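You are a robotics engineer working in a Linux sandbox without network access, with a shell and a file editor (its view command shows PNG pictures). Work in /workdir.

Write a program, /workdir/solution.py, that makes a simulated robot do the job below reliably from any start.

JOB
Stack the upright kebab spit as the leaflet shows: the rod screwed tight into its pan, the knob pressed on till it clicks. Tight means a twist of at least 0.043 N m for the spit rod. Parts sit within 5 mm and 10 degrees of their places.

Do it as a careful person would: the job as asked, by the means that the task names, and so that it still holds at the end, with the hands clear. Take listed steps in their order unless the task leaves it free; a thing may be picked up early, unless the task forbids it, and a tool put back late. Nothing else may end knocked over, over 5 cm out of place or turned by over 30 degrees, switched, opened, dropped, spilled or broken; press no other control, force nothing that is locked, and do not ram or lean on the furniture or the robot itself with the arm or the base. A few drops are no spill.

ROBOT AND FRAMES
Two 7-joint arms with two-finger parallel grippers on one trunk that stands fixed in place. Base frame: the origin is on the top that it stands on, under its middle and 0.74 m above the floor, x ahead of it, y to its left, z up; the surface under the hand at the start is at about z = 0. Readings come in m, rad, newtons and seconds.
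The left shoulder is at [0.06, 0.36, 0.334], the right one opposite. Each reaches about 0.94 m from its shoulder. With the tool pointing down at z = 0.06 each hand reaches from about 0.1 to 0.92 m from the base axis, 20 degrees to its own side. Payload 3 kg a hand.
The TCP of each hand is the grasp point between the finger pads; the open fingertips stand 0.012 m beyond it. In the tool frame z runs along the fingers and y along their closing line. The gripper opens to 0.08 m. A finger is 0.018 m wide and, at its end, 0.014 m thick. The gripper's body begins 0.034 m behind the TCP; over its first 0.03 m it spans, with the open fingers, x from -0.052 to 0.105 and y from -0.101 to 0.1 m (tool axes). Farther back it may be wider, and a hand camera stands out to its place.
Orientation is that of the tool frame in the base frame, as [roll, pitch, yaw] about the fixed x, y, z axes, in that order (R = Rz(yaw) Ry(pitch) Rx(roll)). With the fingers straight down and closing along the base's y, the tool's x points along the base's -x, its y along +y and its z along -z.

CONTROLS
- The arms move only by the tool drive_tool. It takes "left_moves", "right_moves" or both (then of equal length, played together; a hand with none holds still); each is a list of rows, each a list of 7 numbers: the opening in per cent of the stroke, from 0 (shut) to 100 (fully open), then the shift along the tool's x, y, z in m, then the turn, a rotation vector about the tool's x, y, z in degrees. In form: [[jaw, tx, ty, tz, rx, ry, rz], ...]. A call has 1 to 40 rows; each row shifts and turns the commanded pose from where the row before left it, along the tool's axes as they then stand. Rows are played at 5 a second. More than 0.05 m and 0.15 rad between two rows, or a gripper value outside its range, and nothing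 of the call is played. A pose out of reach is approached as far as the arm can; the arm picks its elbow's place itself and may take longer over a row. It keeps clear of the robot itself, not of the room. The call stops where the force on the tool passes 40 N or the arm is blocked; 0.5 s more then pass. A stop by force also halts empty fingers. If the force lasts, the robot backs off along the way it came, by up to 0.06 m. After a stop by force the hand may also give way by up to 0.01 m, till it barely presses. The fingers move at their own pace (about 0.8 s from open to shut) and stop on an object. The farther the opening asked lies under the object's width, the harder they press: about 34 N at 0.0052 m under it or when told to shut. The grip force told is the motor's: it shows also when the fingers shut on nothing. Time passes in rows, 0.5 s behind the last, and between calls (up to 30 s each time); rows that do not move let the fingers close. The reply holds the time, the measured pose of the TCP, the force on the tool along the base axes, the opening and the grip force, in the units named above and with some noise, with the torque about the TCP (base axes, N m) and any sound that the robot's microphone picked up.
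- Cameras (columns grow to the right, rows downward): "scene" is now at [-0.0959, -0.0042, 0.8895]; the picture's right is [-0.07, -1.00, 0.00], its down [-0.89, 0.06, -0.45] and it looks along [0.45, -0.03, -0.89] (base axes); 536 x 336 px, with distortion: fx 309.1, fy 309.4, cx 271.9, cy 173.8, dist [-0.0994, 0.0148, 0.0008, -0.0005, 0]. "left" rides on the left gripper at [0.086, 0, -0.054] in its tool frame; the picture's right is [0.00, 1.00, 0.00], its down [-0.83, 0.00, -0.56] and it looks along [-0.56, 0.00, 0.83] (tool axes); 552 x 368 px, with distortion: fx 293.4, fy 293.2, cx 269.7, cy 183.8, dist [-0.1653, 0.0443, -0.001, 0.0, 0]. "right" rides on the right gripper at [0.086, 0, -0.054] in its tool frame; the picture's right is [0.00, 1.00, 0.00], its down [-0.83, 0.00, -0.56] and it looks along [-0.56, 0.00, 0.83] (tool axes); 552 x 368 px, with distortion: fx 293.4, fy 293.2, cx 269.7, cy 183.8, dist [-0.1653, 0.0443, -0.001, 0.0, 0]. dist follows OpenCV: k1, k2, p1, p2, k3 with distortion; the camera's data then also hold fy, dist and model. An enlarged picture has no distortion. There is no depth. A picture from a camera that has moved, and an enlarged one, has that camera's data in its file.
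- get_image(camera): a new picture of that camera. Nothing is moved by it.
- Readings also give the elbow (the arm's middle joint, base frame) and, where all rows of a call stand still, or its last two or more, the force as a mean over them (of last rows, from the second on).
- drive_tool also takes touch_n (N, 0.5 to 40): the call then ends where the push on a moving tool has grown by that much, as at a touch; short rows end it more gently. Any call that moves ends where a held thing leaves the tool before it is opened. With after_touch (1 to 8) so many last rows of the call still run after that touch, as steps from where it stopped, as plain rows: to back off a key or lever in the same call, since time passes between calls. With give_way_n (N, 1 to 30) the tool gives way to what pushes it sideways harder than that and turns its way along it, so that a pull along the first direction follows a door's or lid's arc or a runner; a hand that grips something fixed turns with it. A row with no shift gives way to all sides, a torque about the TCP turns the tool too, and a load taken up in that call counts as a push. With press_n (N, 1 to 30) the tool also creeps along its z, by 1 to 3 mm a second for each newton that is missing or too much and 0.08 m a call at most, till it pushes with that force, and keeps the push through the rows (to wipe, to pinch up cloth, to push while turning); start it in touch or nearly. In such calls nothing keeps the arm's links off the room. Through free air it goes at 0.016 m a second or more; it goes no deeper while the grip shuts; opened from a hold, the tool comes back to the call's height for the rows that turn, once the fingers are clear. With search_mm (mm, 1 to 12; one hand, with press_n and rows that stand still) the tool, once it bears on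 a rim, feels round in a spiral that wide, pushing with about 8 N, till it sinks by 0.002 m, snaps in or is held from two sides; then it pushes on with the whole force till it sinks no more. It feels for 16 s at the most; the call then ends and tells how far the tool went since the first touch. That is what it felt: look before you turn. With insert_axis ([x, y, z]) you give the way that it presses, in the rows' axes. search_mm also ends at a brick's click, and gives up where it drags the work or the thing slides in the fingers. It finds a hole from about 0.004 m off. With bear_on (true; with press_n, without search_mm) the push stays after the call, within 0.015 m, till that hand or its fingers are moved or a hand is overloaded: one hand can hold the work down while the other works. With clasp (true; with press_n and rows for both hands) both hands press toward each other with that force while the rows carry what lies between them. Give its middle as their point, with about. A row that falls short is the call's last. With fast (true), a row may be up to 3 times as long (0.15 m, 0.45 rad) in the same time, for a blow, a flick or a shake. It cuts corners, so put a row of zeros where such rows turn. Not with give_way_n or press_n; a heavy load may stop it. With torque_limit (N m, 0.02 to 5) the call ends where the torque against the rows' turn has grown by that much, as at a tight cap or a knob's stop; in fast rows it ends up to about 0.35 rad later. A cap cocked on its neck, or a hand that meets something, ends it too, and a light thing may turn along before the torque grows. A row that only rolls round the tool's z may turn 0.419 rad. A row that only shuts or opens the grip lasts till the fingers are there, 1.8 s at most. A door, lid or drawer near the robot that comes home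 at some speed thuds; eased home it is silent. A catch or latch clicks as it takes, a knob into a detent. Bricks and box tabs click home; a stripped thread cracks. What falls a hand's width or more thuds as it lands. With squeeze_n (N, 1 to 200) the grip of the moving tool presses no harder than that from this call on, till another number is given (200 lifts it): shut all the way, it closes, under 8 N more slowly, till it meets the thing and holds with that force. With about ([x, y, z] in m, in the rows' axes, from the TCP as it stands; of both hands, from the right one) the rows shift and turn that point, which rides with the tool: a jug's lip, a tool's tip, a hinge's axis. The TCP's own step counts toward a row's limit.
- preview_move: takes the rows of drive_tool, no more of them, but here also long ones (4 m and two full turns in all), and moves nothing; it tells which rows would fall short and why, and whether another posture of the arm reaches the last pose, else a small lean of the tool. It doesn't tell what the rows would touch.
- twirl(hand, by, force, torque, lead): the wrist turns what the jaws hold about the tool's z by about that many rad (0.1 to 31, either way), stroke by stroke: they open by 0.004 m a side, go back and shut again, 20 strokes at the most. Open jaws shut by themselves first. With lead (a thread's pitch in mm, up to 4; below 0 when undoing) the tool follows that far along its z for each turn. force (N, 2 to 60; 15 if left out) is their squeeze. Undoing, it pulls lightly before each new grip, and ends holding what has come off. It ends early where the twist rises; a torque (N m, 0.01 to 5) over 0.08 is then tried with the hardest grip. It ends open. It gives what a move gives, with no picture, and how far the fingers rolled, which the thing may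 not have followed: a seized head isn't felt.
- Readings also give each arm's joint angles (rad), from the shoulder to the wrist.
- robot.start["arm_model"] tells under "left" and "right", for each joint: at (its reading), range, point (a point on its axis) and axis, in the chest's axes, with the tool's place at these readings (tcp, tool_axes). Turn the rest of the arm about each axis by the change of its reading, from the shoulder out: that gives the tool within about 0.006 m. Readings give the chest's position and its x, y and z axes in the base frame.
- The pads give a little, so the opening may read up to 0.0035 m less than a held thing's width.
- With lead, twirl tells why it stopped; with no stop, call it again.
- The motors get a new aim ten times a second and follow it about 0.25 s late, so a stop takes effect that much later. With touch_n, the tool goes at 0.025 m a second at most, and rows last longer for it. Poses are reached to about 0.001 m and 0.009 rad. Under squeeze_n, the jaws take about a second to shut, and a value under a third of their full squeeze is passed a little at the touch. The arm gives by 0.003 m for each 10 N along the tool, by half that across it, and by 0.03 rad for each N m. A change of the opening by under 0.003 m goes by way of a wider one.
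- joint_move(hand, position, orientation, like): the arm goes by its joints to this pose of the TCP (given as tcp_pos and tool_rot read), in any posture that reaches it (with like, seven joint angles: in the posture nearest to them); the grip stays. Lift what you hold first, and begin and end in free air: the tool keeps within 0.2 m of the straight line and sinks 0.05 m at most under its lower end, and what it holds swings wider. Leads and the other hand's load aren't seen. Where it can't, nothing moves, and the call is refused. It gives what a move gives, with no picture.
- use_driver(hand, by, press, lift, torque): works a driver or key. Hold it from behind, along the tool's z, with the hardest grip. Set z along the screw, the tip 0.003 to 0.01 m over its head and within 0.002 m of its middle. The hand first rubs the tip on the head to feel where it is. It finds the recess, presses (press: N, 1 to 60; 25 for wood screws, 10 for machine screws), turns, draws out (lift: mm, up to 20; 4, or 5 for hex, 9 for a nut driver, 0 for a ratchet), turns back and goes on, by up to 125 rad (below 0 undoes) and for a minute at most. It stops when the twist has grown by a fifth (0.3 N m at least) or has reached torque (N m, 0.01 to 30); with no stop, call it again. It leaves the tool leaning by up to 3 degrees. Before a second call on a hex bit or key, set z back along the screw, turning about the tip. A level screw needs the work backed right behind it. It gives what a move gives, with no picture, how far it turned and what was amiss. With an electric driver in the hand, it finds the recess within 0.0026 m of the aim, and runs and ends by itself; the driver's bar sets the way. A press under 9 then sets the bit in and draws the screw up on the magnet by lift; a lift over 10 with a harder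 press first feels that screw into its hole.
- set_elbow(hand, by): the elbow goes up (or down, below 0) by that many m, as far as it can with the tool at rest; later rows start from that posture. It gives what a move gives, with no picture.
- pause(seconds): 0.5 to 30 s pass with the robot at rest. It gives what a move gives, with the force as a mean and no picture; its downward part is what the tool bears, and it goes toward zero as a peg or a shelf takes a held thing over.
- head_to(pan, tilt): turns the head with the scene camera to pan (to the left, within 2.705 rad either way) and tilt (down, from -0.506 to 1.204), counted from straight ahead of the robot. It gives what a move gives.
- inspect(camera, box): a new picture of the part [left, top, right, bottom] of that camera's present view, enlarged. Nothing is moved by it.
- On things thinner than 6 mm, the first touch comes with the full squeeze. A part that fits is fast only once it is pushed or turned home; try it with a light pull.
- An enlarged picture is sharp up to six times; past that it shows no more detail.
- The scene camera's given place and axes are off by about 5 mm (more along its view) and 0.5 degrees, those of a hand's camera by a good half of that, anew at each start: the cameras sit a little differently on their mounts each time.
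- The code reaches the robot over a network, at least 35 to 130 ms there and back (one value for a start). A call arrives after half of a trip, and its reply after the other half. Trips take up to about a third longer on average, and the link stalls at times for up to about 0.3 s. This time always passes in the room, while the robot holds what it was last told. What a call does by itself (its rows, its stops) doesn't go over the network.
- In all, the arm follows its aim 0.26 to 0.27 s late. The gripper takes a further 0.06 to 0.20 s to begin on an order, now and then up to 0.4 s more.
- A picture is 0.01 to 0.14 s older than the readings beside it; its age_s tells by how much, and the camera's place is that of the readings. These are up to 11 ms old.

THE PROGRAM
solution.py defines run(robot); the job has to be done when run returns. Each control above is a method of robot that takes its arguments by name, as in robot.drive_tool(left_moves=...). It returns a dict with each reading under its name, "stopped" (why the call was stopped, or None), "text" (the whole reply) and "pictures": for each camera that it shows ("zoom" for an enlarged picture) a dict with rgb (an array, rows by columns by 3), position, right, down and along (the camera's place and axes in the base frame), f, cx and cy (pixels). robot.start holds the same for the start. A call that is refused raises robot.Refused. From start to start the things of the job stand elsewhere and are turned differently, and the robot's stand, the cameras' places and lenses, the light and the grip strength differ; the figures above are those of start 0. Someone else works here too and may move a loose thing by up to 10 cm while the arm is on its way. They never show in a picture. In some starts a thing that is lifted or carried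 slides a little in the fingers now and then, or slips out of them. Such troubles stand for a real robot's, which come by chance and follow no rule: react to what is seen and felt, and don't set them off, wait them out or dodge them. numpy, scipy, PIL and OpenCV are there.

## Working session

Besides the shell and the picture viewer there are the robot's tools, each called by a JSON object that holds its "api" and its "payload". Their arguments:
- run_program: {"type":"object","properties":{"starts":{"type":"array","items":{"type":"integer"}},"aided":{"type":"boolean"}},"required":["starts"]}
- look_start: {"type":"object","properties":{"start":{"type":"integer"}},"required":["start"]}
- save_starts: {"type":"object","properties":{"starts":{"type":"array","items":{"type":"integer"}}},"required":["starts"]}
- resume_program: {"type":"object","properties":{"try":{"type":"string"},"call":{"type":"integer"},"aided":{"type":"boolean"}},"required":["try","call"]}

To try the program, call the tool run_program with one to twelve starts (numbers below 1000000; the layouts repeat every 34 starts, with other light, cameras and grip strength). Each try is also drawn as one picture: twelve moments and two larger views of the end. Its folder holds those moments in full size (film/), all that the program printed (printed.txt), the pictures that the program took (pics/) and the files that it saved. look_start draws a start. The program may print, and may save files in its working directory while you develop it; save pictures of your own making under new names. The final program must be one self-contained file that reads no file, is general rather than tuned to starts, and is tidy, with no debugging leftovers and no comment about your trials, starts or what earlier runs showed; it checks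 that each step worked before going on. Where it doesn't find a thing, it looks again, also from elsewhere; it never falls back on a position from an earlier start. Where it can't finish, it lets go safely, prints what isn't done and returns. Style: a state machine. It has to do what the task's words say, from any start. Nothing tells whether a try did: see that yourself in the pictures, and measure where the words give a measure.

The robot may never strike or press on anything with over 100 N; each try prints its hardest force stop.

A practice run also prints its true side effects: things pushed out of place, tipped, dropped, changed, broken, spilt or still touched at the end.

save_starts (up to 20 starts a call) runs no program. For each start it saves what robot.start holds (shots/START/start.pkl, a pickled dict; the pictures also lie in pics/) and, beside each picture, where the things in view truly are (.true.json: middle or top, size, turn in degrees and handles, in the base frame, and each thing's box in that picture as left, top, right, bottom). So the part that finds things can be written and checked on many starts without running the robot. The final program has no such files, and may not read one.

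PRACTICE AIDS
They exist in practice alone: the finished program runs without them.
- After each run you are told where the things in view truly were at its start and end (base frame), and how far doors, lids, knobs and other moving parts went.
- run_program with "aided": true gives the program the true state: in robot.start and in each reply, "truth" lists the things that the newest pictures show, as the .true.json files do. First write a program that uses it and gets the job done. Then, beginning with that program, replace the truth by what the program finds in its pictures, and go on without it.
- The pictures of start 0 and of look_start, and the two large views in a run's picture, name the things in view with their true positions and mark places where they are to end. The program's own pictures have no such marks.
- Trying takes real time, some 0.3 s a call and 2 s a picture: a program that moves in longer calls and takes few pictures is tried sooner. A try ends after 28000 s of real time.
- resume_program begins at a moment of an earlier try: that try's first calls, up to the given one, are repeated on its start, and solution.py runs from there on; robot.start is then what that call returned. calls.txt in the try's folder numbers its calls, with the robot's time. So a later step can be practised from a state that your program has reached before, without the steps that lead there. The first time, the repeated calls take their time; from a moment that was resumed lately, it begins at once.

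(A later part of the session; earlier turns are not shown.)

```bash
cd /workdir && cat src/c_plan.py src/d_see.py
```

```text
# ---------------------------------------------------------------- arms and room

UPPER_ARM = np.array([0.0825, 0.0, 0.316])
FOREARM = np.array([-0.0825, 0.0, 0.384])
WRIST_TO_TCP = np.array([-0.088, 0.0, 0.207])
REST = np.array([0.0, -0.55, 0.0, 1.5, 0.0, 1.3, 0.0])
STROKE = 0.08
FINGERTIP = 0.012
PALM = 0.034
COLUMN = 0.107

# Balls (x, y, z, radius) that cover each link, from the foot to the hand, in the link's own frame.
LINK_BALLS = [
    [(-0.09, 0, -0.28, 0.085), (-0.01, 0, -0.27, 0.08)],
    [(0, -0.074, 0, 0.056), (0, -0.03, 0, 0.058), (0, -0.03, -0.065, 0.058), (0, 0, -0.12, 0.058),
     (0, 0, -0.18, 0.058)],
    [(0, 0.03, 0, 0.058), (0, 0.074, 0, 0.056), (0, 0.03, 0.065, 0.058), (0, 0, 0.12, 0.058), (0, 0, 0.17, 0.058)],
    [(0, 0, 0.215, 0.058), (0.02, 0.015, 0.26, 0.058), (0.0825, 0.06, 0.316, 0.054), (0.0825, 0.02, 0.316, 0.056)],
    [(0, -0.02, 0, 0.056), (0, -0.06, 0, 0.054), (-0.06, -0.015, 0.055, 0.058), (-0.0825, 0, 0.1, 0.058),
     (-0.0825, 0, 0.159, 0.056)],
    [(0, 0.04, -0.18, 0.048), (0, 0.075, -0.125, 0.04), (0, 0.088, -0.065, 0.04), (0, 0.035, 0, 0.054),
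     (0, 0.08, 0, 0.052)],
    [(0, -0.01, 0, 0.05), (-0.088, 0, -0.035, 0.048), (-0.088, 0, 0.015, 0.048), (-0.04, 0, -0.02, 0.05)],
    [(0, 0, -0.135, 0.047), (0.088, 0, -0.064, 0.025), (0.055, 0, -0.09, 0.022), (-0.032, 0, -0.064, 0.022)]
    + [(0, y, z, r) for y in (-0.078, -0.04, 0, 0.04, 0.078) for z, r in ((-0.058, 0.025), (-0.088, 0.031))],
]
FLANGE_BALLS = [(0, -0.06, -0.125, 0.03), (-0.06, 0, -0.125, 0.03)]
FINGER_BALLS = [(0, y, z, 0.014) for y in (-0.047, 0, 0.047) for z in (0, -0.022)]
MAST_BALLS = np.array([(0, 0, 0.02, 0.06), (0.05, 0, 0.11, 0.035), (-0.05, 0, 0.11, 0.04), (-0.12, 0, 0.9, 0.11)]
                      + [(-0.13 * s, 0, 0.09 + 0.72 * s, 0.04) for s in np.linspace(0, 1, 15)])


class Chain:
    """Kinematics of one arm. Every method takes arrays of postures."""

    def __init__(self, model, chest):
        self.signs = np.where(np.arange(7) % 2, 1.0, np.sign(model["axis"][0][2]))
        self.shoulder = np.add(chest, model["point"][0])
        self.low, self.high = np.array(model["range"]).T

    def frames(self, q):
        q = np.asarray(q, float) * self.signs
        rots = [np.broadcast_to(np.eye(3), q.shape[:-1] + (3, 3))]
        for i, axis in enumerate("zyzyzyz"):
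            rots.append(rots[-1] @ turn(axis, q[..., i]))
        elbow = self.shoulder + rots[3] @ UPPER_ARM
        wrist = elbow + rots[4] @ FOREARM
        shoulder = np.broadcast_to(self.shoulder, elbow.shape)
        return [shoulder] * 4 + [elbow, wrist, wrist, wrist + rots[6] @ WRIST_TO_TCP], rots

    def pose(self, q):
        origins, rots = self.frames(q)
        return origins[7], rots[7]

    def balls(self, q, extra=()):
        """Centres, radii and link numbers of the arm's balls; the extra ones ride on the tool as link 8."""
        origins, rots = self.frames(q)
        groups = [np.reshape(g, (-1, 4)) for g in LINK_BALLS + [FLANGE_BALLS + list(extra)]]
        centres = [o[..., None, :] + g[:, :3] @ transposed(r)
                   for o, r, g in zip(origins + origins[7:], rots + rots[7:], groups)]
        links = np.repeat(np.arange(9), [len(g) for g in groups])
        return np.concatenate(centres, -2), np.concatenate(groups)[:, 3], links

    def solve(self, position, rotation, q7, branch):
        """Postures for tool poses, given the last joint and one of four branches; NaN where there is none."""
        q7 = q7 * self.signs[6]
        r6 = rotation @ turn("z", -q7)
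        wrist = position - self.shoulder - r6 @ WRIST_TO_TCP
        a, b = np.linalg.norm(UPPER_ARM), np.linalg.norm(FOREARM)
        straight = math.atan2(UPPER_ARM[0], UPPER_ARM[2]) - math.atan2(FOREARM[0], FOREARM[2])
        with np.errstate(invalid="ignore"):
            q4 = straight + np.arccos(((wrist ** 2).sum(-1) - a * a - b * b) / (2 * a * b))
            v4 = -(turn("y", -q4) @ UPPER_ARM + FOREARM)
            v6 = -apply(transposed(r6), wrist)
            q5 = np.arcsin(-v6[..., 1] / v4[..., 0])
        q5 = np.where(branch % 2, np.sign(q5) * np.pi - q5, q5)
        q6 = np.arctan2(v4[..., 0] * np.cos(q5), v4[..., 2]) - np.arctan2(v6[..., 0], v6[..., 2])
        q6 = (q6 + 1.5) % (2 * np.pi) - 1.5
        r3 = r6 @ turn("y", -q6) @ turn("z", -q5) @ turn("y", -q4)
        sign = np.where(branch // 2, -1.0, 1.0)
        q1 = np.arctan2(sign * r3[..., 1, 2], sign * r3[..., 0, 2])
        q2 = sign * np.arccos(np.clip(r3[..., 2, 2], -1, 1))
        q3 = np.arctan2(sign * r3[..., 2, 1], -sign * r3[..., 2, 0])
        return np.stack(np.broadcast_arrays(q1, q2, q3, q4, q5, q6, q7), -1) * self.signs

    def slack(self, q):
        """How far the joints are from their ends and the elbow from being stretched."""
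        return np.nan_to_num(np.minimum(np.minimum(q - self.low, self.high - q).min(-1), (q[..., 3] - 0.6) / 2), nan=-1)

    def nearest(self, position, rotation, q):
        """The posture for a tool pose that lies nearest to q, or None."""
        options = self.solve(position, rotation, q[6] + np.linspace(-0.6, 0.6, 81)[:, None], np.arange(4)).reshape(-1, 7)
        options = options[self.slack(options) > 0.04]
        if not len(options):
            return None
        return options[np.argmin(np.linalg.norm(options - q, axis=1) + 0.02 / self.slack(options))]


def ball_gap(centres, radii, other_centres, other_radii):
    """The least distance between two sets of balls."""
    squares = ((centres ** 2).sum(-1)[..., None] + (other_centres ** 2).sum(-1)[..., None, :]
               - 2 * centres @ transposed(other_centres))
    return (np.sqrt(np.maximum(squares, 0)) - radii[:, None] - other_radii).min((-1, -2))


class Room:
    """What the arms have to keep clear of. The defaults are the narrowest room, for use before the survey."""
    SILL = 0.03
    LEAFLET_DEPTH, LEAFLET_HEIGHT = 0.2, 0.27
    LEAFLET_FACE = unit(np.array([-0.265, 0.0, 0.14]))

    def __init__(self, side_wall=0.52, back_wall=0.7, leaflet_front=0.47, leaflet_sides=(-0.3, 0.4)):
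        self.side_wall, self.back_wall = side_wall, back_wall
        self.leaflet_front, self.leaflet_sides = leaflet_front, leaflet_sides

    def to_leaflet(self, x, y, z):
        ahead = x - self.leaflet_front
        return np.max([ahead * self.LEAFLET_FACE[0] + z * self.LEAFLET_FACE[2], z - self.LEAFLET_HEIGHT,
                       self.leaflet_sides[0] - y, y - self.leaflet_sides[1], ahead - self.LEAFLET_DEPTH], 0)

    def hides(self, eye, points):
        """Which points lie in or behind the leaflet or a wall."""
        rays = points + np.linspace(0, 0.3, 7)[:, None, None, None] * unit(eye - points)
        return ((self.to_leaflet(*np.moveaxis(rays, -1, 0)).min(0) < 0.004)
                | (points[..., 0] > self.back_wall) | (points[..., 1] > self.side_wall))

    def gap(self, centres, radii, links, posts):
        """The least distance from the arm's balls to the walls, the leaflet, the table and the posts on it."""
        x, y, z = np.moveaxis(centres, -1, 0)
        sill = self.SILL * np.clip((z + radii - 0.1) / 0.05, 0, 1) * np.clip((0.32 - z + radii) / 0.05, 0, 1)
        gaps = [self.side_wall - sill - y, self.back_wall - sill - x, self.to_leaflet(x, y, z),
                z - np.where(links >= 7, 0.014, 0.06)]
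        for px, py, radius, top in posts:
            gaps.append(np.hypot(np.maximum(np.hypot(x - px, y - py) - radius, 0), np.maximum(z - top, 0)))
        return np.where(links >= 3, np.min(gaps, 0) - radii, np.inf).min(-1)


class Planner:
    """Chooses postures and paths for one arm among upright posts (x, y, radius, top) and the other arm's balls."""
    TIGHT, ROOMY = 0.006, (0.03, 0.018, 0.01)

    def __init__(self, chain, room, posts, other_balls):
        self.chain, self.room, self.posts = chain, room, posts
        self.fixed = (np.concatenate([other_balls[0], MAST_BALLS[:, :3]]),
                      np.concatenate([other_balls[1], MAST_BALLS[:, 3]]))
        self.random = np.random.default_rng(0)

    def gap(self, centres, radii, links):
        """The least distance from balls of this arm to the room, the mast, the other arm and both arms' columns."""
        moving = links >= 2
        gaps = [self.room.gap(centres, radii, links, self.posts),
                ball_gap(centres[..., moving, :], radii[moving], *self.fixed) - 0.012]
        for side, first_link in ((1, 5), (-1, 3)):
            offset = centres - self.chain.shoulder * [1, side, 1]
            to_column = np.hypot(np.hypot(offset[..., 0], offset[..., 1]), np.maximum(offset[..., 2] + 0.03, 0))
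            gaps.append((to_column - radii - COLUMN)[..., (links >= first_link) & (links < 8)].min(-1))
        return np.min(gaps, 0)

    def clearance(self, q, extra=()):
        centres, radii, links = self.chain.balls(q, extra)
        gap = self.gap(centres, radii, links)
        for outer, inner in ((links >= 6, links <= 2), (links == 5, links <= 1), (links >= 7, np.isin(links, (3, 4)))):
            own = ball_gap(centres[..., outer, :], radii[outer], centres[..., inner, :], radii[inner])
            gap = np.minimum(gap, 2 * (own - 0.012))
        return gap

    def postures(self, positions, rotations, costs, near, extra=(), pull=0.25):
        """Yields (cost, pose number, posture) for the tool poses given, the best first, one posture for each pose."""
        hand = np.array(LINK_BALLS[7] + FLANGE_BALLS + list(extra))
        links = np.where(np.arange(len(hand)) < len(LINK_BALLS[7]), 7, 8)
        room = self.gap(positions[:, None] + hand[:, :3] @ transposed(rotations), hand[:, 3], links)
        number = np.flatnonzero((room > self.TIGHT) & np.isfinite(costs))
        q7 = np.arange(self.chain.low[6] + 0.1, self.chain.high[6] - 0.1, 0.1)
        q = self.chain.solve(positions[number, None, None], rotations[number, None, None], q7[:, None], np.arange(4))
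        number, q = np.repeat(number, 4 * len(q7)), q.reshape(-1, 7)
        usable = self.chain.slack(q) > 0.06
        q, number = q[usable], number[usable]
        cost = (costs[number] + 0.1 / self.chain.slack(q) + 0.35 * q[:, 4] ** 2 + 0.2 * q[:, 2] ** 2
                + pull * np.linalg.norm(q - near, axis=1))
        order = np.argsort(cost + 0.02 / np.minimum(room[number], 0.06))
        seen = set()
        for first in range(0, len(order), 1000):
            batch = order[first:first + 1000]
            gap = self.clearance(q[batch], extra)
            batch, gap = batch[gap > self.TIGHT], gap[gap > self.TIGHT]
            total = cost[batch] + 0.02 / np.minimum(gap, 0.06)
            for i in np.argsort(total):
                if number[batch[i]] not in seen:
                    seen.add(number[batch[i]])
                    yield total[i], number[batch[i]], q[batch[i]]

    def follow(self, q, shift, extra=()):
        """The posture that a straight shift of the tool leads to from q, or None if the way is not clear."""
        position, rotation = self.chain.pose(q)
        steps = math.ceil(np.linalg.norm(shift) / 0.015)
        for i in range(1, steps + 1):
            after = self.chain.nearest(position + shift * i / steps, rotation, q)
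            if after is None or np.abs(after - q).max() > 0.3 or self.clearance(after, extra) < self.TIGHT:
                return None
            q = after
        return q

    def path(self, start, goal, extra=()):
        """Postures that lead from start to goal in straight joint moves, with as much room as can be had; or None."""
        for roomy in self.ROOMY:
            routes = list(itertools.islice(self.routes(start, goal, extra, roomy), 6))
            if routes:
                return self.in_legs(min(routes, key=lambda r: (np.linalg.norm(np.diff(r, axis=0), axis=1) + 0.3).sum()))
        return None

    def routes(self, start, goal, extra, roomy):
        """Yields routes that keep that much room, except near their ends. Grows a tree from either end."""
        ends = np.array([start, goal])
        end_gaps = self.clearance(ends, extra) - 0.004

        def advance(a, b):
            q = np.linspace(a, b, 2 + int(np.abs(b - a).max() / 0.04))
            needed = (end_gaps + 0.03 * np.linalg.norm(q[:, None] - ends, axis=-1)).min(-1)
            blocked = np.flatnonzero(self.clearance(q, extra) < np.minimum(needed, roomy))
            return q[blocked[0] * 2 // 3] if len(blocked) else b

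        def grow(tree, aim):
            route = min(tree, key=lambda r: np.abs(r[-1] - aim).sum())
            tree.append(route + [advance(route[-1], aim)])
            return tree[-1]

        def shortened(route):
            if len(route) < 3:
                return route
            far = next(k for k in range(len(route) - 1, 0, -1) if k == 1 or advance(route[0], route[k]) is route[k])
            return route[:1] + shortened(route[far:])

        if advance(start, goal) is goal:
            yield [start, goal]
            return
        trees = [[start]], [[goal]]
        for i in range(900):
            aim = self.random.dirichlet([1, 1, 0.5]) @ [start, goal, REST]
            aim = np.clip(aim + self.random.normal(0, 0.2 + i / 900, 7), self.chain.low + 0.1, self.chain.high - 0.1)
            aim[3] = max(aim[3], 0.8)
            one = grow(trees[i % 2], aim)
            other = grow(trees[1 - i % 2], one[-1])
            if other[-1] is one[-1]:
                yield shortened((one + other[-2::-1])[::-1 if i % 2 else 1])

    def in_legs(self, route):
        """Cuts a route into legs along which the tool stays near a straight line."""
        legs = []
        for a, b in zip(route, route[1:]):
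            places = self.chain.pose(np.linspace(a, b, 9))[0]
            bow = np.linalg.norm(places - np.linspace(places[0], places[-1], 9), axis=1).max()
            sink = min(places[0, 2], places[-1, 2]) - places[:, 2].min()
            split = bow > 0.08 or sink > 0.02 or np.abs(b - a).max() > 2.0
            legs += self.in_legs([a, (a + b) / 2, b]) if split else [b]
        return legs


# ---------------------------------------------------------------- finding things

CELL = 0.002
WORK_AREA = np.array([[0.0, -0.54], [0.7, 0.64]])
LEAFLET_WIDTH = 0.42


def tile_boxes(view):
    """Boxes of a third of the picture's width that together cover the working area."""
    corners = view.project(np.array([[x, y, 0.0] for x in (0.0, 0.3, 0.68) for y in (-0.5, 0.0, 0.58)]))
    low, high = np.maximum(corners.min(0), 0), np.minimum(corners.max(0), view.size)
    size = view.size // 3
    starts = [np.linspace(a, b - s, math.ceil((b - a - 6) / (s - 6))).astype(int) for a, b, s in zip(low, high, size)]
    return [[int(u), int(v), int(u + size[0]), int(v + size[1])] for u in starts[0] for v in starts[1]]


class Map:
    """A level piece of the room as some views show it, seen from above."""

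    def __init__(self, views, low, high, height, hides=None):
        xs, ys = (np.arange(a, b, CELL) for a, b in zip(low, high))
        self.points = np.stack(np.meshgrid(xs, ys, [height], indexing="ij"), -1)[:, :, 0]
        self.view = views[0]
        colours, count = 0, 0
        for view in views:
            pixels = view.project(self.points)
            colours, count = colours + view.sample(pixels) * view.inside(pixels)[..., None], count + view.inside(pixels)
        self.colours = colours / np.maximum(count, 1)[..., None]
        self.seen = count > 0
        if hides:
            self.seen &= ~hides(self.view.position, self.points)

    def paint(self, kind):
        return (self.view.paint(kind, self.colours) * self.seen).astype(np.float32)

    def share(self, kind, inner, outer):
        """For each place, how much of a ring round it has that kind's colour."""
        reach = math.ceil(outer / CELL)
        ring = within(CELL * np.hypot(*np.mgrid[-reach:reach + 1, -reach:reach + 1]), inner, outer, CELL)
        return cv2.filter2D(self.paint(kind), -1, ring / ring.sum(), borderType=cv2.BORDER_CONSTANT)

    def blobs(self, kind, least):
        """(score, x, y) of the places where that kind's colour fills a disc of its size and no more, the best first."""
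        radius = SHAPES[kind][0]
        score = self.share(kind, 0.007 if kind in SLICES else -1, radius - 0.001)
        score -= 2 * self.share(kind, radius + 0.01, radius + 0.022)
        if f"{kind} skin" in PAINTS:
            score *= 0.4 + 0.8 * np.minimum(self.share(f"{kind} skin", radius - 0.006, radius + 0.008) / 0.08, 1)
        if kind == "tomato":
            score -= 0.6 * self.share("patty", 0.007, radius - 0.003)
        found = []
        while score.max() > least:
            best = np.unravel_index(score.argmax(), score.shape)
            found.append((float(score[best]), *self.points[best][:2]))
            score[np.linalg.norm(self.points - self.points[best], axis=-1) < 1.6 * radius] = 0
        return found

    def fallen_rod(self):
        """(score, rod) for the clearest grey line of the rod's length that is lighter than both its sides."""
        grey, steel = cv2.blur(self.colours.min(-1).astype(np.float32), (2, 2)), self.paint("rod")
        cells = CELL * np.moveaxis(np.mgrid[-55:56, -55:56], 0, -1)
        found = []
        for yaw in np.radians(np.arange(0, 180, 4)):
            frame = turn("z", yaw) @ turn("y", np.pi / 2)
            aside = np.round(0.009 / CELL * frame[:2, 1]).astype(int)
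            ridge = steel * stands_out(grey, np.roll(grey, aside, (0, 1)), np.roll(grey, -aside, (0, 1)))
            along, line = np.abs(cells @ frame[:2, 2]), np.abs(cells @ frame[:2, 1]) < 0.0016
            on, beyond = line & (along < 0.052), line & (along > 0.085) & (along < 0.11)
            score = cv2.filter2D(ridge, -1, on / on.sum() - beyond / beyond.sum())
            middle = self.points[np.unravel_index(score.argmax(), score.shape)]
            found.append((float(score.max()), Part("rod", middle, frame)))
        return max(found, key=lambda f: f[0])


def read_room(view):
    """The walls, where the table's colour ends, and the leaflet, a band of paper with table before and beside it."""
    plan = Map([view], (0.2, -0.6), (0.9, 0.9), 0.0)
    xs, ys = plan.points[:, 0, 0], plan.points[0, :, 1]
    table = cv2.blur(plan.paint("table"), (3, 3))
    side_wall = ys[np.flatnonzero(table.mean(0) > 0.2)[-1]]
    back_wall = xs[np.flatnonzero(table.mean(1) > 0.1)[-1]]
    ahead, aside = CELL * np.mgrid[-25:26, -125:126]
    sheet = (ahead >= 0) & (np.abs(aside) < LEAFLET_WIDTH / 2)
    before = (ahead < 0) & (ahead > -0.015) & (np.abs(aside) < LEAFLET_WIDTH / 2)
    beside = (ahead >= 0) & (ahead < 0.02) & (np.abs(aside) > LEAFLET_WIDTH / 2) & (np.abs(aside) < 0.23)
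    pattern = 2 * sheet / sheet.sum() - before / before.sum() - beside / beside.sum()
    score = cv2.filter2D(plan.paint("paper") - table, -1, pattern)
    score[(xs < 0.4) | (xs > back_wall - 0.12)] = -9
    front, middle, _ = plan.points[np.unravel_index(score.argmax(), score.shape)]
    return Room(side_wall - 0.008, back_wall - 0.008, front - 0.008,
                (middle - LEAFLET_WIDTH / 2 - 0.008, middle + LEAFLET_WIDTH / 2 + 0.008))


def find_things(views, hides, kinds, area=WORK_AREA, least=0.4):
    """The things of those kinds that the views show, the clearest first, each with its score."""
    plan = Map(views, *area, 0.014, hides)
    things = []
    blobs = [(*blob, kind) for kind in kinds for blob in plan.blobs(kind, least)]
    for score, x, y, kind in sorted(blobs, reverse=True):
        part = Part.standing(kind, (x, y), BOARD_TOP / 2 * (kind in SLICES))
        if all(part.distance(other) > 0.7 * (part.radius + other.radius) for _, other in things):
            things.append((score, part))
    return things
```

```bash
cd /workdir && cat src/d_shape.py; awk 'length>120 {print FILENAME": "FNR": "length}' src/*.py; python3 -m pyflakes --version; python3 -m pylint --version
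```

```text
# ---------------------------------------------------------------- fitting outlines

# Each thing's edges: its silhouette, and circles that are a hole's rim or some other line.
# Each is the hull of a few rings (height, radius).
OUTLINES = {
    "pan": {"silhouette": [(0.018, 0.088)], "line": [(0.02, 0.024)], "hole": [(0.0189, 0.0033)]},
    "holder": {"silhouette": [(0.0, 0.0424), (0.04, 0.0424)], "line": [(0.04, 0.0424)]},
    "knob": {"silhouette": [(0.0, 0.0126), (0.01, 0.0134), (0.02, 0.0128), (0.0267, 0.0117), (0.03, 0.0052)],
             "line": [(0.0267, 0.0115)]},
    "rod": {"line": [(0.012, 0.004), (0.12, 0.004)]},
    "patty": {"silhouette": [(0.0, 0.024), (0.005, 0.028), (0.013, 0.028), (0.018, 0.024)], "hole": [(0.0174, 0.0054)]},
}
for _kind, _face in {"onion": 0.0262, "tomato": 0.026, "zucchini": 0.0224, "lemon": 0.0238}.items():
    _radius, _height = SHAPES[_kind]
    OUTLINES[_kind] = {"silhouette": [(_height * (1 + s) / 2, _radius + (_face - _radius) * s * s) for s in np.linspace(-1, 1, 5)],
                       "line": [(_height, _face)], "hole": [(_height - 0.0009, 0.0051)]}
CONTRAST = np.array([[1 / 3, 2, 0], [1 / 3, -2, 2], [1 / 3, 0, -2]])
EDGE_NOISE = 0.0004
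FLAT = [0.01, 0.01, 0, 0, 0, 0]
THREAD_MIDDLE, THREAD_RADIUS = 0.0055, 0.003
NARROW = (0.003, 0.002, 0.001, 0.001)
WIDE = (0.006, 0.004, 0.003, 0.002, 0.001)
WIDEST = (0.02, 0.014, 0.009, *WIDE, 0.001)


def hull_edge(view, part, rings, count):
    """Points round the hull of some rings as the view sees it, in the part's axes, and their normals in the picture."""
    angles = np.radians(np.arange(45, 405, 90 if part.kind == "holder" else 5))
    points = np.array([(r * math.cos(a), r * math.sin(a), h) for h, r in rings for a in angles])
    pixels = view.project(part.place(points))
    hull = cv2.convexHull(pixels.astype(np.float32), returnPoints=False)[:, 0]
    hull = np.append(hull, hull[0])
    way = np.append(0, np.cumsum(np.linalg.norm(np.diff(pixels[hull], axis=0), axis=1)))
    stops = np.linspace(0, way[-1], count, endpoint=False)
    points = np.stack([np.interp(stops, way, c) for c in points[hull].T], -1)
    along = unit(np.diff(pixels[hull], axis=0))[np.searchsorted(way, stops, "right") - 1]
    return points, along[:, ::-1] * [1, -1]


class Edge:
    """One of a part's edges, as found near to where a view should show it."""

    def __init__(self, view, part, reach, sort):
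        hole = sort == "hole"
        self.view, self.scale = view, abs(view.metres_per_pixel(part.centre))
        self.points, self.normals = hull_edge(view, part, OUTLINES[part.kind][sort], 24 if hole else 72)
        pixels = view.project(part.place(self.points))
        window = max(2, round(0.0015 / self.scale))
        span = math.ceil(2 * reach / self.scale) + 2 * window
        steps = np.arange(-span, span + 1)
        lines = pixels[:, None] + steps[:, None] * self.normals[:, None]
        sideways = self.normals[:, None, ::-1] * [1, -1]
        colours = np.mean([view.sample(lines + k * sideways) for k in (-1.5, 0, 1.5)], 0)
        slopes = gaussian_filter1d(colours @ CONTRAST, 1.0, 1, order=1) / (colours.mean((1, 2))[:, None, None] + 10)
        slope = np.maximum(slopes[..., 0], 0) if hole else np.linalg.norm(slopes, axis=-1)
        strength = np.sqrt(slope)
        if sort == "silhouette":
            paint = np.max([view.paint(kind, colours) for kind in (part.kind, f"{part.kind} skin") if kind in PAINTS or kind == "pan"], 0)
            paint = uniform_filter1d(paint, 2 * window + 1, 1)
            strength *= np.clip(0.2 + np.roll(paint, window + 1, 1) - np.roll(paint, -window - 1, 1), 0.1, 1)
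        peaks = (slope > np.roll(slope, 1, 1)) & (slope >= np.roll(slope, -1, 1)) & (np.abs(steps) <= span - 2 * window)
        score = strength * peaks * view.inside(lines) * np.exp(-0.5 * (steps * self.scale / reach) ** 2)
        rows, best = np.arange(len(pixels)), np.clip(score.argmax(1), 1, 2 * span - 1)
        before, at, after = (slope[rows, best + k] for k in (-1, 0, 1))
        fine = 0.5 * (before - after) / np.minimum(before + after - 2 * at, -1e-9)
        self.found = pixels + (steps[best] + np.clip(fine, -1, 1))[:, None] * self.normals
        self.visible = view.inside(pixels)
        self.strength = strength[rows, best] * (score[rows, best] > 0) * self.visible
        self.weights = np.minimum(self.strength / 0.12, 1)

    def misses(self, part):
        """How far the part's edge lies outside of what was found, in metres."""
        return ((self.view.project(part.place(self.points)) - self.found) * self.normals).sum(1) * self.scale

    def residuals(self, part, noise):
        misses = self.misses(part) / noise
        return np.sign(misses) * np.sqrt(np.log1p(misses ** 2) * self.weights * 12 / len(misses))

    def support(self, part):
        """How well the picture bears the edge out, from 0 to 1."""
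        near = np.exp(-0.5 * (self.misses(part) / (0.0009 if part.kind == "patty" else 0.0006)) ** 2)
        return float((np.tanh(self.strength / 0.2) * near).sum() / max(self.visible.sum(), len(near) / 2))


def fit(views, guess, spread, reaches=WIDE, axes=np.eye(3), sorts=None, mount_spread=None):
    """Fits a part's outline to the views. The spread tells how far it may be from the guess, along and about the axes.

    With a mount spread the error of the camera's mount is fitted too. Returns the part and each view's support.
    """
    sorts = [sort for sort in OUTLINES[guess.kind] if not sorts or sort in sorts]
    spread = np.append(spread, mount_spread or np.zeros(6))
    free = np.flatnonzero(spread)
    values = np.zeros(12)

    def unpack(x):
        values[free] = x * spread[free]
        if mount_spread:
            for view in views:
                view.mount(values[6:].copy())
        return guess.moved((values[:6].reshape(2, 3) @ axes.T).ravel())

    def residuals(x):
        part = unpack(x)
        return np.concatenate([x] + [edge.residuals(part, max(reach / 3, EDGE_NOISE)) for edge in edges])

    x = np.zeros(len(free))
    for reach in reaches:
        part = unpack(x)
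        edges = [Edge(view, part, reach, sort) for sort in (sorts if reach <= NARROW[0] else sorts[:1]) for view in views]
        x = least_squares(residuals, x, max_nfev=12, ftol=1e-4).x
    part = unpack(x)
    return part, np.reshape([edge.support(part) for edge in edges], (-1, len(views))).mean(0)


def fit_pan(view, guess, sorts):
    """The pan, if the view shows it within a few centimetres of the guess."""
    def refined(start):
        return fit([view], Part.standing("pan", start.centre), FLAT, NARROW + NARROW, sorts=sorts)

    best = refined(guess)
    for x, y in itertools.product((0, -0.02, 0.02), repeat=2):
        if best[1].mean() < 0.55:
            start = guess.moved(np.array([x, y, 0, 0, 0, 0]))
            best = best_fit([best, refined(fit([view], start, [0.01, 0.01, 0.004, 0, 0, 0], sorts=sorts)[0])])
    return best[0] if best[1].mean() > 0.4 else None


def best_fit(fits):
    return max(fits, key=lambda f: f[1].mean())


def fit_loose(views, guess):
    """Fits a thing that lies somewhere near the guess. Returns it and each view's support."""
    if guess.kind == "rod" and guess.fallen:
        return fit_fallen_rod(views, guess)
    if guess.kind == "rod":
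        holders = [Part.standing("holder", guess.centre, yaw=yaw) for yaw in (0, np.pi / 6, -np.pi / 6)]
        holder, support = best_fit(fit(views, g, [0.01, 0.01, 0, 0, 0, 0.3]) for g in holders)
        return Part.standing("rod", holder.centre, ROD_FOOT_IN_HOLDER), support
    part, support = fit_resting(views, guess)
    if support.mean() < 0.7:
        sight = views[0].position - guess.centre
        others = [Part(guess.kind, guess.centre + sight * lift / sight[2], guess.frame) for lift in (0.01, 0.02)]
        if guess.kind == "knob":
            frames = turn("z", np.radians(np.arange(0, 360, 30))) @ turn("y", np.pi / 2)
            others += [Part("knob", guess.centre, frame) for frame in frames]
        other, other_support = best_fit(fit_resting(views, other) for other in others)
        if other_support.mean() > support.mean() + 0.08:
            part, support = other, other_support
    if part.kind == "knob" and part.fallen and sum(hole_at_top(view, part) for view in views) > 0:
        return fit_resting(views, Part("knob", part.centre, part.frame @ turn("x", np.pi)))
    return part, support


def hole_at_top(view, knob):
    """Above 0 where the view shows the knob's dark hole at its top or a blank foot, below 0 for the opposite."""
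    facing = unit(view.position - knob.centre) @ knob.axis
    across = np.linspace(-0.005, 0.005, 11)
    end = np.stack(np.meshgrid(across, across, [knob.height * (facing > 0)]), -1)[:, :, 0]
    grey = view.sample(view.project(knob.place(end))).mean(-1)
    return facing ** 3 * (0.45 - grey.min() / np.median(grey))


def fit_resting(views, guess):
    """Fits place and tilt, and takes the thing for upright where a tilt is slight or explains nothing."""
    if guess.fallen:
        return fit(views, guess, [0.01, 0.01, 0.006, 0.05, 0.05, 0.3])
    tilted = fit(views, guess, [0.01, 0.01, 0.006, 0.15, 0.15, 0])
    upright = fit(views, Part(guess.kind, tilted[0].centre, np.eye(3)), [0.002, 0.002, 0.004, 0, 0, 0], NARROW)
    slight = angle_between(tilted[0].axis, UP) < math.radians(15 if guess.kind == "knob" else 4.5)
    return upright if slight else best_fit([upright, tilted])


def fit_fallen_rod(views, guess):
    """Closes in on the light line that all views show near the guess. Its foot is the end with the dark thread."""
    def lightness(view, along, aside):
        across = unit(np.cross(axes, middles - view.position))
        return view.sample(view.project((middles + aside * across)[:, None] + axes[:, None] * along[:, None])).min(-1)

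    def darkening(view, way):
        along = way * np.arange(0.046, 0.065, 0.0005)
        profile = np.mean([lightness(view, along, aside)[0] for aside in (-0.002, 0, 0.002)], 0)
        profile = np.log(uniform_filter1d(profile, 5) + 10)
        return (profile[:-7] - profile[7:]).max()

    random = np.random.default_rng(0)
    ends = np.array([guess.at(0), guess.at(guess.height)]) + random.normal(0, 0.015, (8000, 2, 3))
    stops = np.linspace(-0.07, 0.07, 29)
    for blur in np.geomspace(0.005, 0.0005, 8):
        ends[..., 2] = np.maximum(ends[..., 2], 0.003)
        middles, axes = ends.mean(1), unit(ends[:, 1] - ends[:, 0])
        support = np.array([stands_out(*(lightness(view, stops, aside) for aside in (0, -0.006, 0.006))).mean(1)
                            for view in views])
        best = np.argsort(8 * middles[:, 2] - support.sum(0))[:60]
        ends = random.choice(ends[best], 3000) + random.normal(0, blur, (3000, 2, 3))
    middles, axes = middles[best].mean(0, keepdims=True), unit(axes[best].mean(0, keepdims=True))
    way = min((1, -1), key=lambda way: sum(darkening(view, way) for view in views))
    return Part("rod", middles[0], swing(UP, way * axes[0])), support[:, best].mean(1)


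def fit_held(view, grasped):
    """The thing between the fingers: as it was grasped, unless it has clearly slid or tipped. None if it does not show."""
    axes = view.tool[1]
    part, (support,) = fit([view], grasped, [0.002, 0.001, 0.002, 0.08, 0.08, 0], NARROW, axes)
    best = (support + 0.05, part)
    for slide, sink, tip in itertools.product((-0.007, 0, 0.007), (-0.005, 0, 0.005), (-0.3, 0, 0.3)):
        guess = grasped.moved(np.append(axes @ [slide, 0, sink], axes[:, 1] * tip))
        part, (support,) = fit([view], guess, [0.004, 0.002, 0.004, 0.15, 0.2, 0], axes=axes)
        best = max(best, (support - 3 * np.linalg.norm(part.centre - grasped.centre), part), key=lambda f: f[0])
    return best[1] if best[0] > 0.4 else None


def fit_on_spit(view, kind, pan, lowest):
    """The thing that the view shows on the spit with its foot at that height or above, or None."""
    angles = np.radians(np.arange(0, 360, 10))
    face = np.array([[(r * math.cos(a), r * math.sin(a), SHAPES[kind][1]) for a in angles] for r in (0.012, 0.016, 0.02)])
    best = (0.52, None)
    for foot in np.arange(lowest, SPIT_TOP + 0.004, 1 if kind == "rod" else 0.007):
        guess = Part.standing(kind, pan.centre, foot)
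        tilt = 0.05 if foot == lowest else 0.15
        part, (support,) = fit([view], guess, [0.001, 0.001, 0.003, tilt, tilt, 0], NARROW, sorts=("silhouette", "line"))
        if kind == "tomato":
            support *= 1 - view.paint("patty", view.sample(view.project(part.place(face)))).mean()
        best = max(best, (support - 0.08 * (foot > lowest), part), key=lambda f: f[0])
    return best[1]


def find_thread(view, foot, reach):
    """The middle of the rod's bright thread, seen against the dark pan within reach of its foot, or None."""
    across = np.arange(-reach - 0.012, reach + 0.012, 0.0002)
    offsets = np.stack(np.meshgrid(across, across), -1)
    points = foot + offsets @ view.axes[:2]
    grey = view.sample(view.project(points)).mean(-1)
    ground = cv2.morphologyEx(grey, cv2.MORPH_OPEN, np.ones((45, 45), np.uint8))
    shaft = np.roll(cv2.dilate(grey, np.ones((3, 3), np.uint8)), -35, 0)
    shine = (grey - np.maximum(np.maximum(ground, shaft), np.median(grey))) / (np.median(grey) + 20)
    blob = cv2.blur(np.clip(shine, 0, 0.8), (15, 25)) * (np.linalg.norm(offsets, axis=-1) < reach)
    if blob.max() < 0.15:
        return None
    near = np.linalg.norm(offsets - offsets[np.unravel_index(blob.argmax(), blob.shape)], axis=-1) < 0.005
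    return np.average(points[near], 0, np.clip(shine[near] - 0.2, 1e-6, 0.3))


def fit_held_rod(view, rod, fingers, reach):
    """Swings a held rod about the fingers till its thread lies where the view shows it. None if it shows none."""
    pivot = rod.abreast(fingers)
    thread = find_thread(view, rod.at(0), reach)
    if thread is None:
        return None
    ray = unit(thread - view.position)
    for _ in range(3):
        seen_at = rod.at(THREAD_MIDDLE - THREAD_RADIUS / math.tan(max(angle_between(ray, -rod.axis), 0.3)))
        hit = view.position + ray * ((seen_at - view.position) @ rod.axis) / (ray @ rod.axis)
        rod = rod.swung(pivot, unit(pivot - hit))
    return rod
src/c_plan.py: 92: 121
src/d_shape.py: 17: 131
src/d_shape.py: 60: 138
src/d_shape.py: 111: 122
src/d_shape.py: 204: 123
src/d_shape.py: 218: 122
src/d_shape.py: 223: 121
src/f_job.py: 113: 124
src/f_job.py: 465: 122
src/f_job.py: 519: 122
python3.13: No module named pyflakes
python3.13: No module named pylint
```

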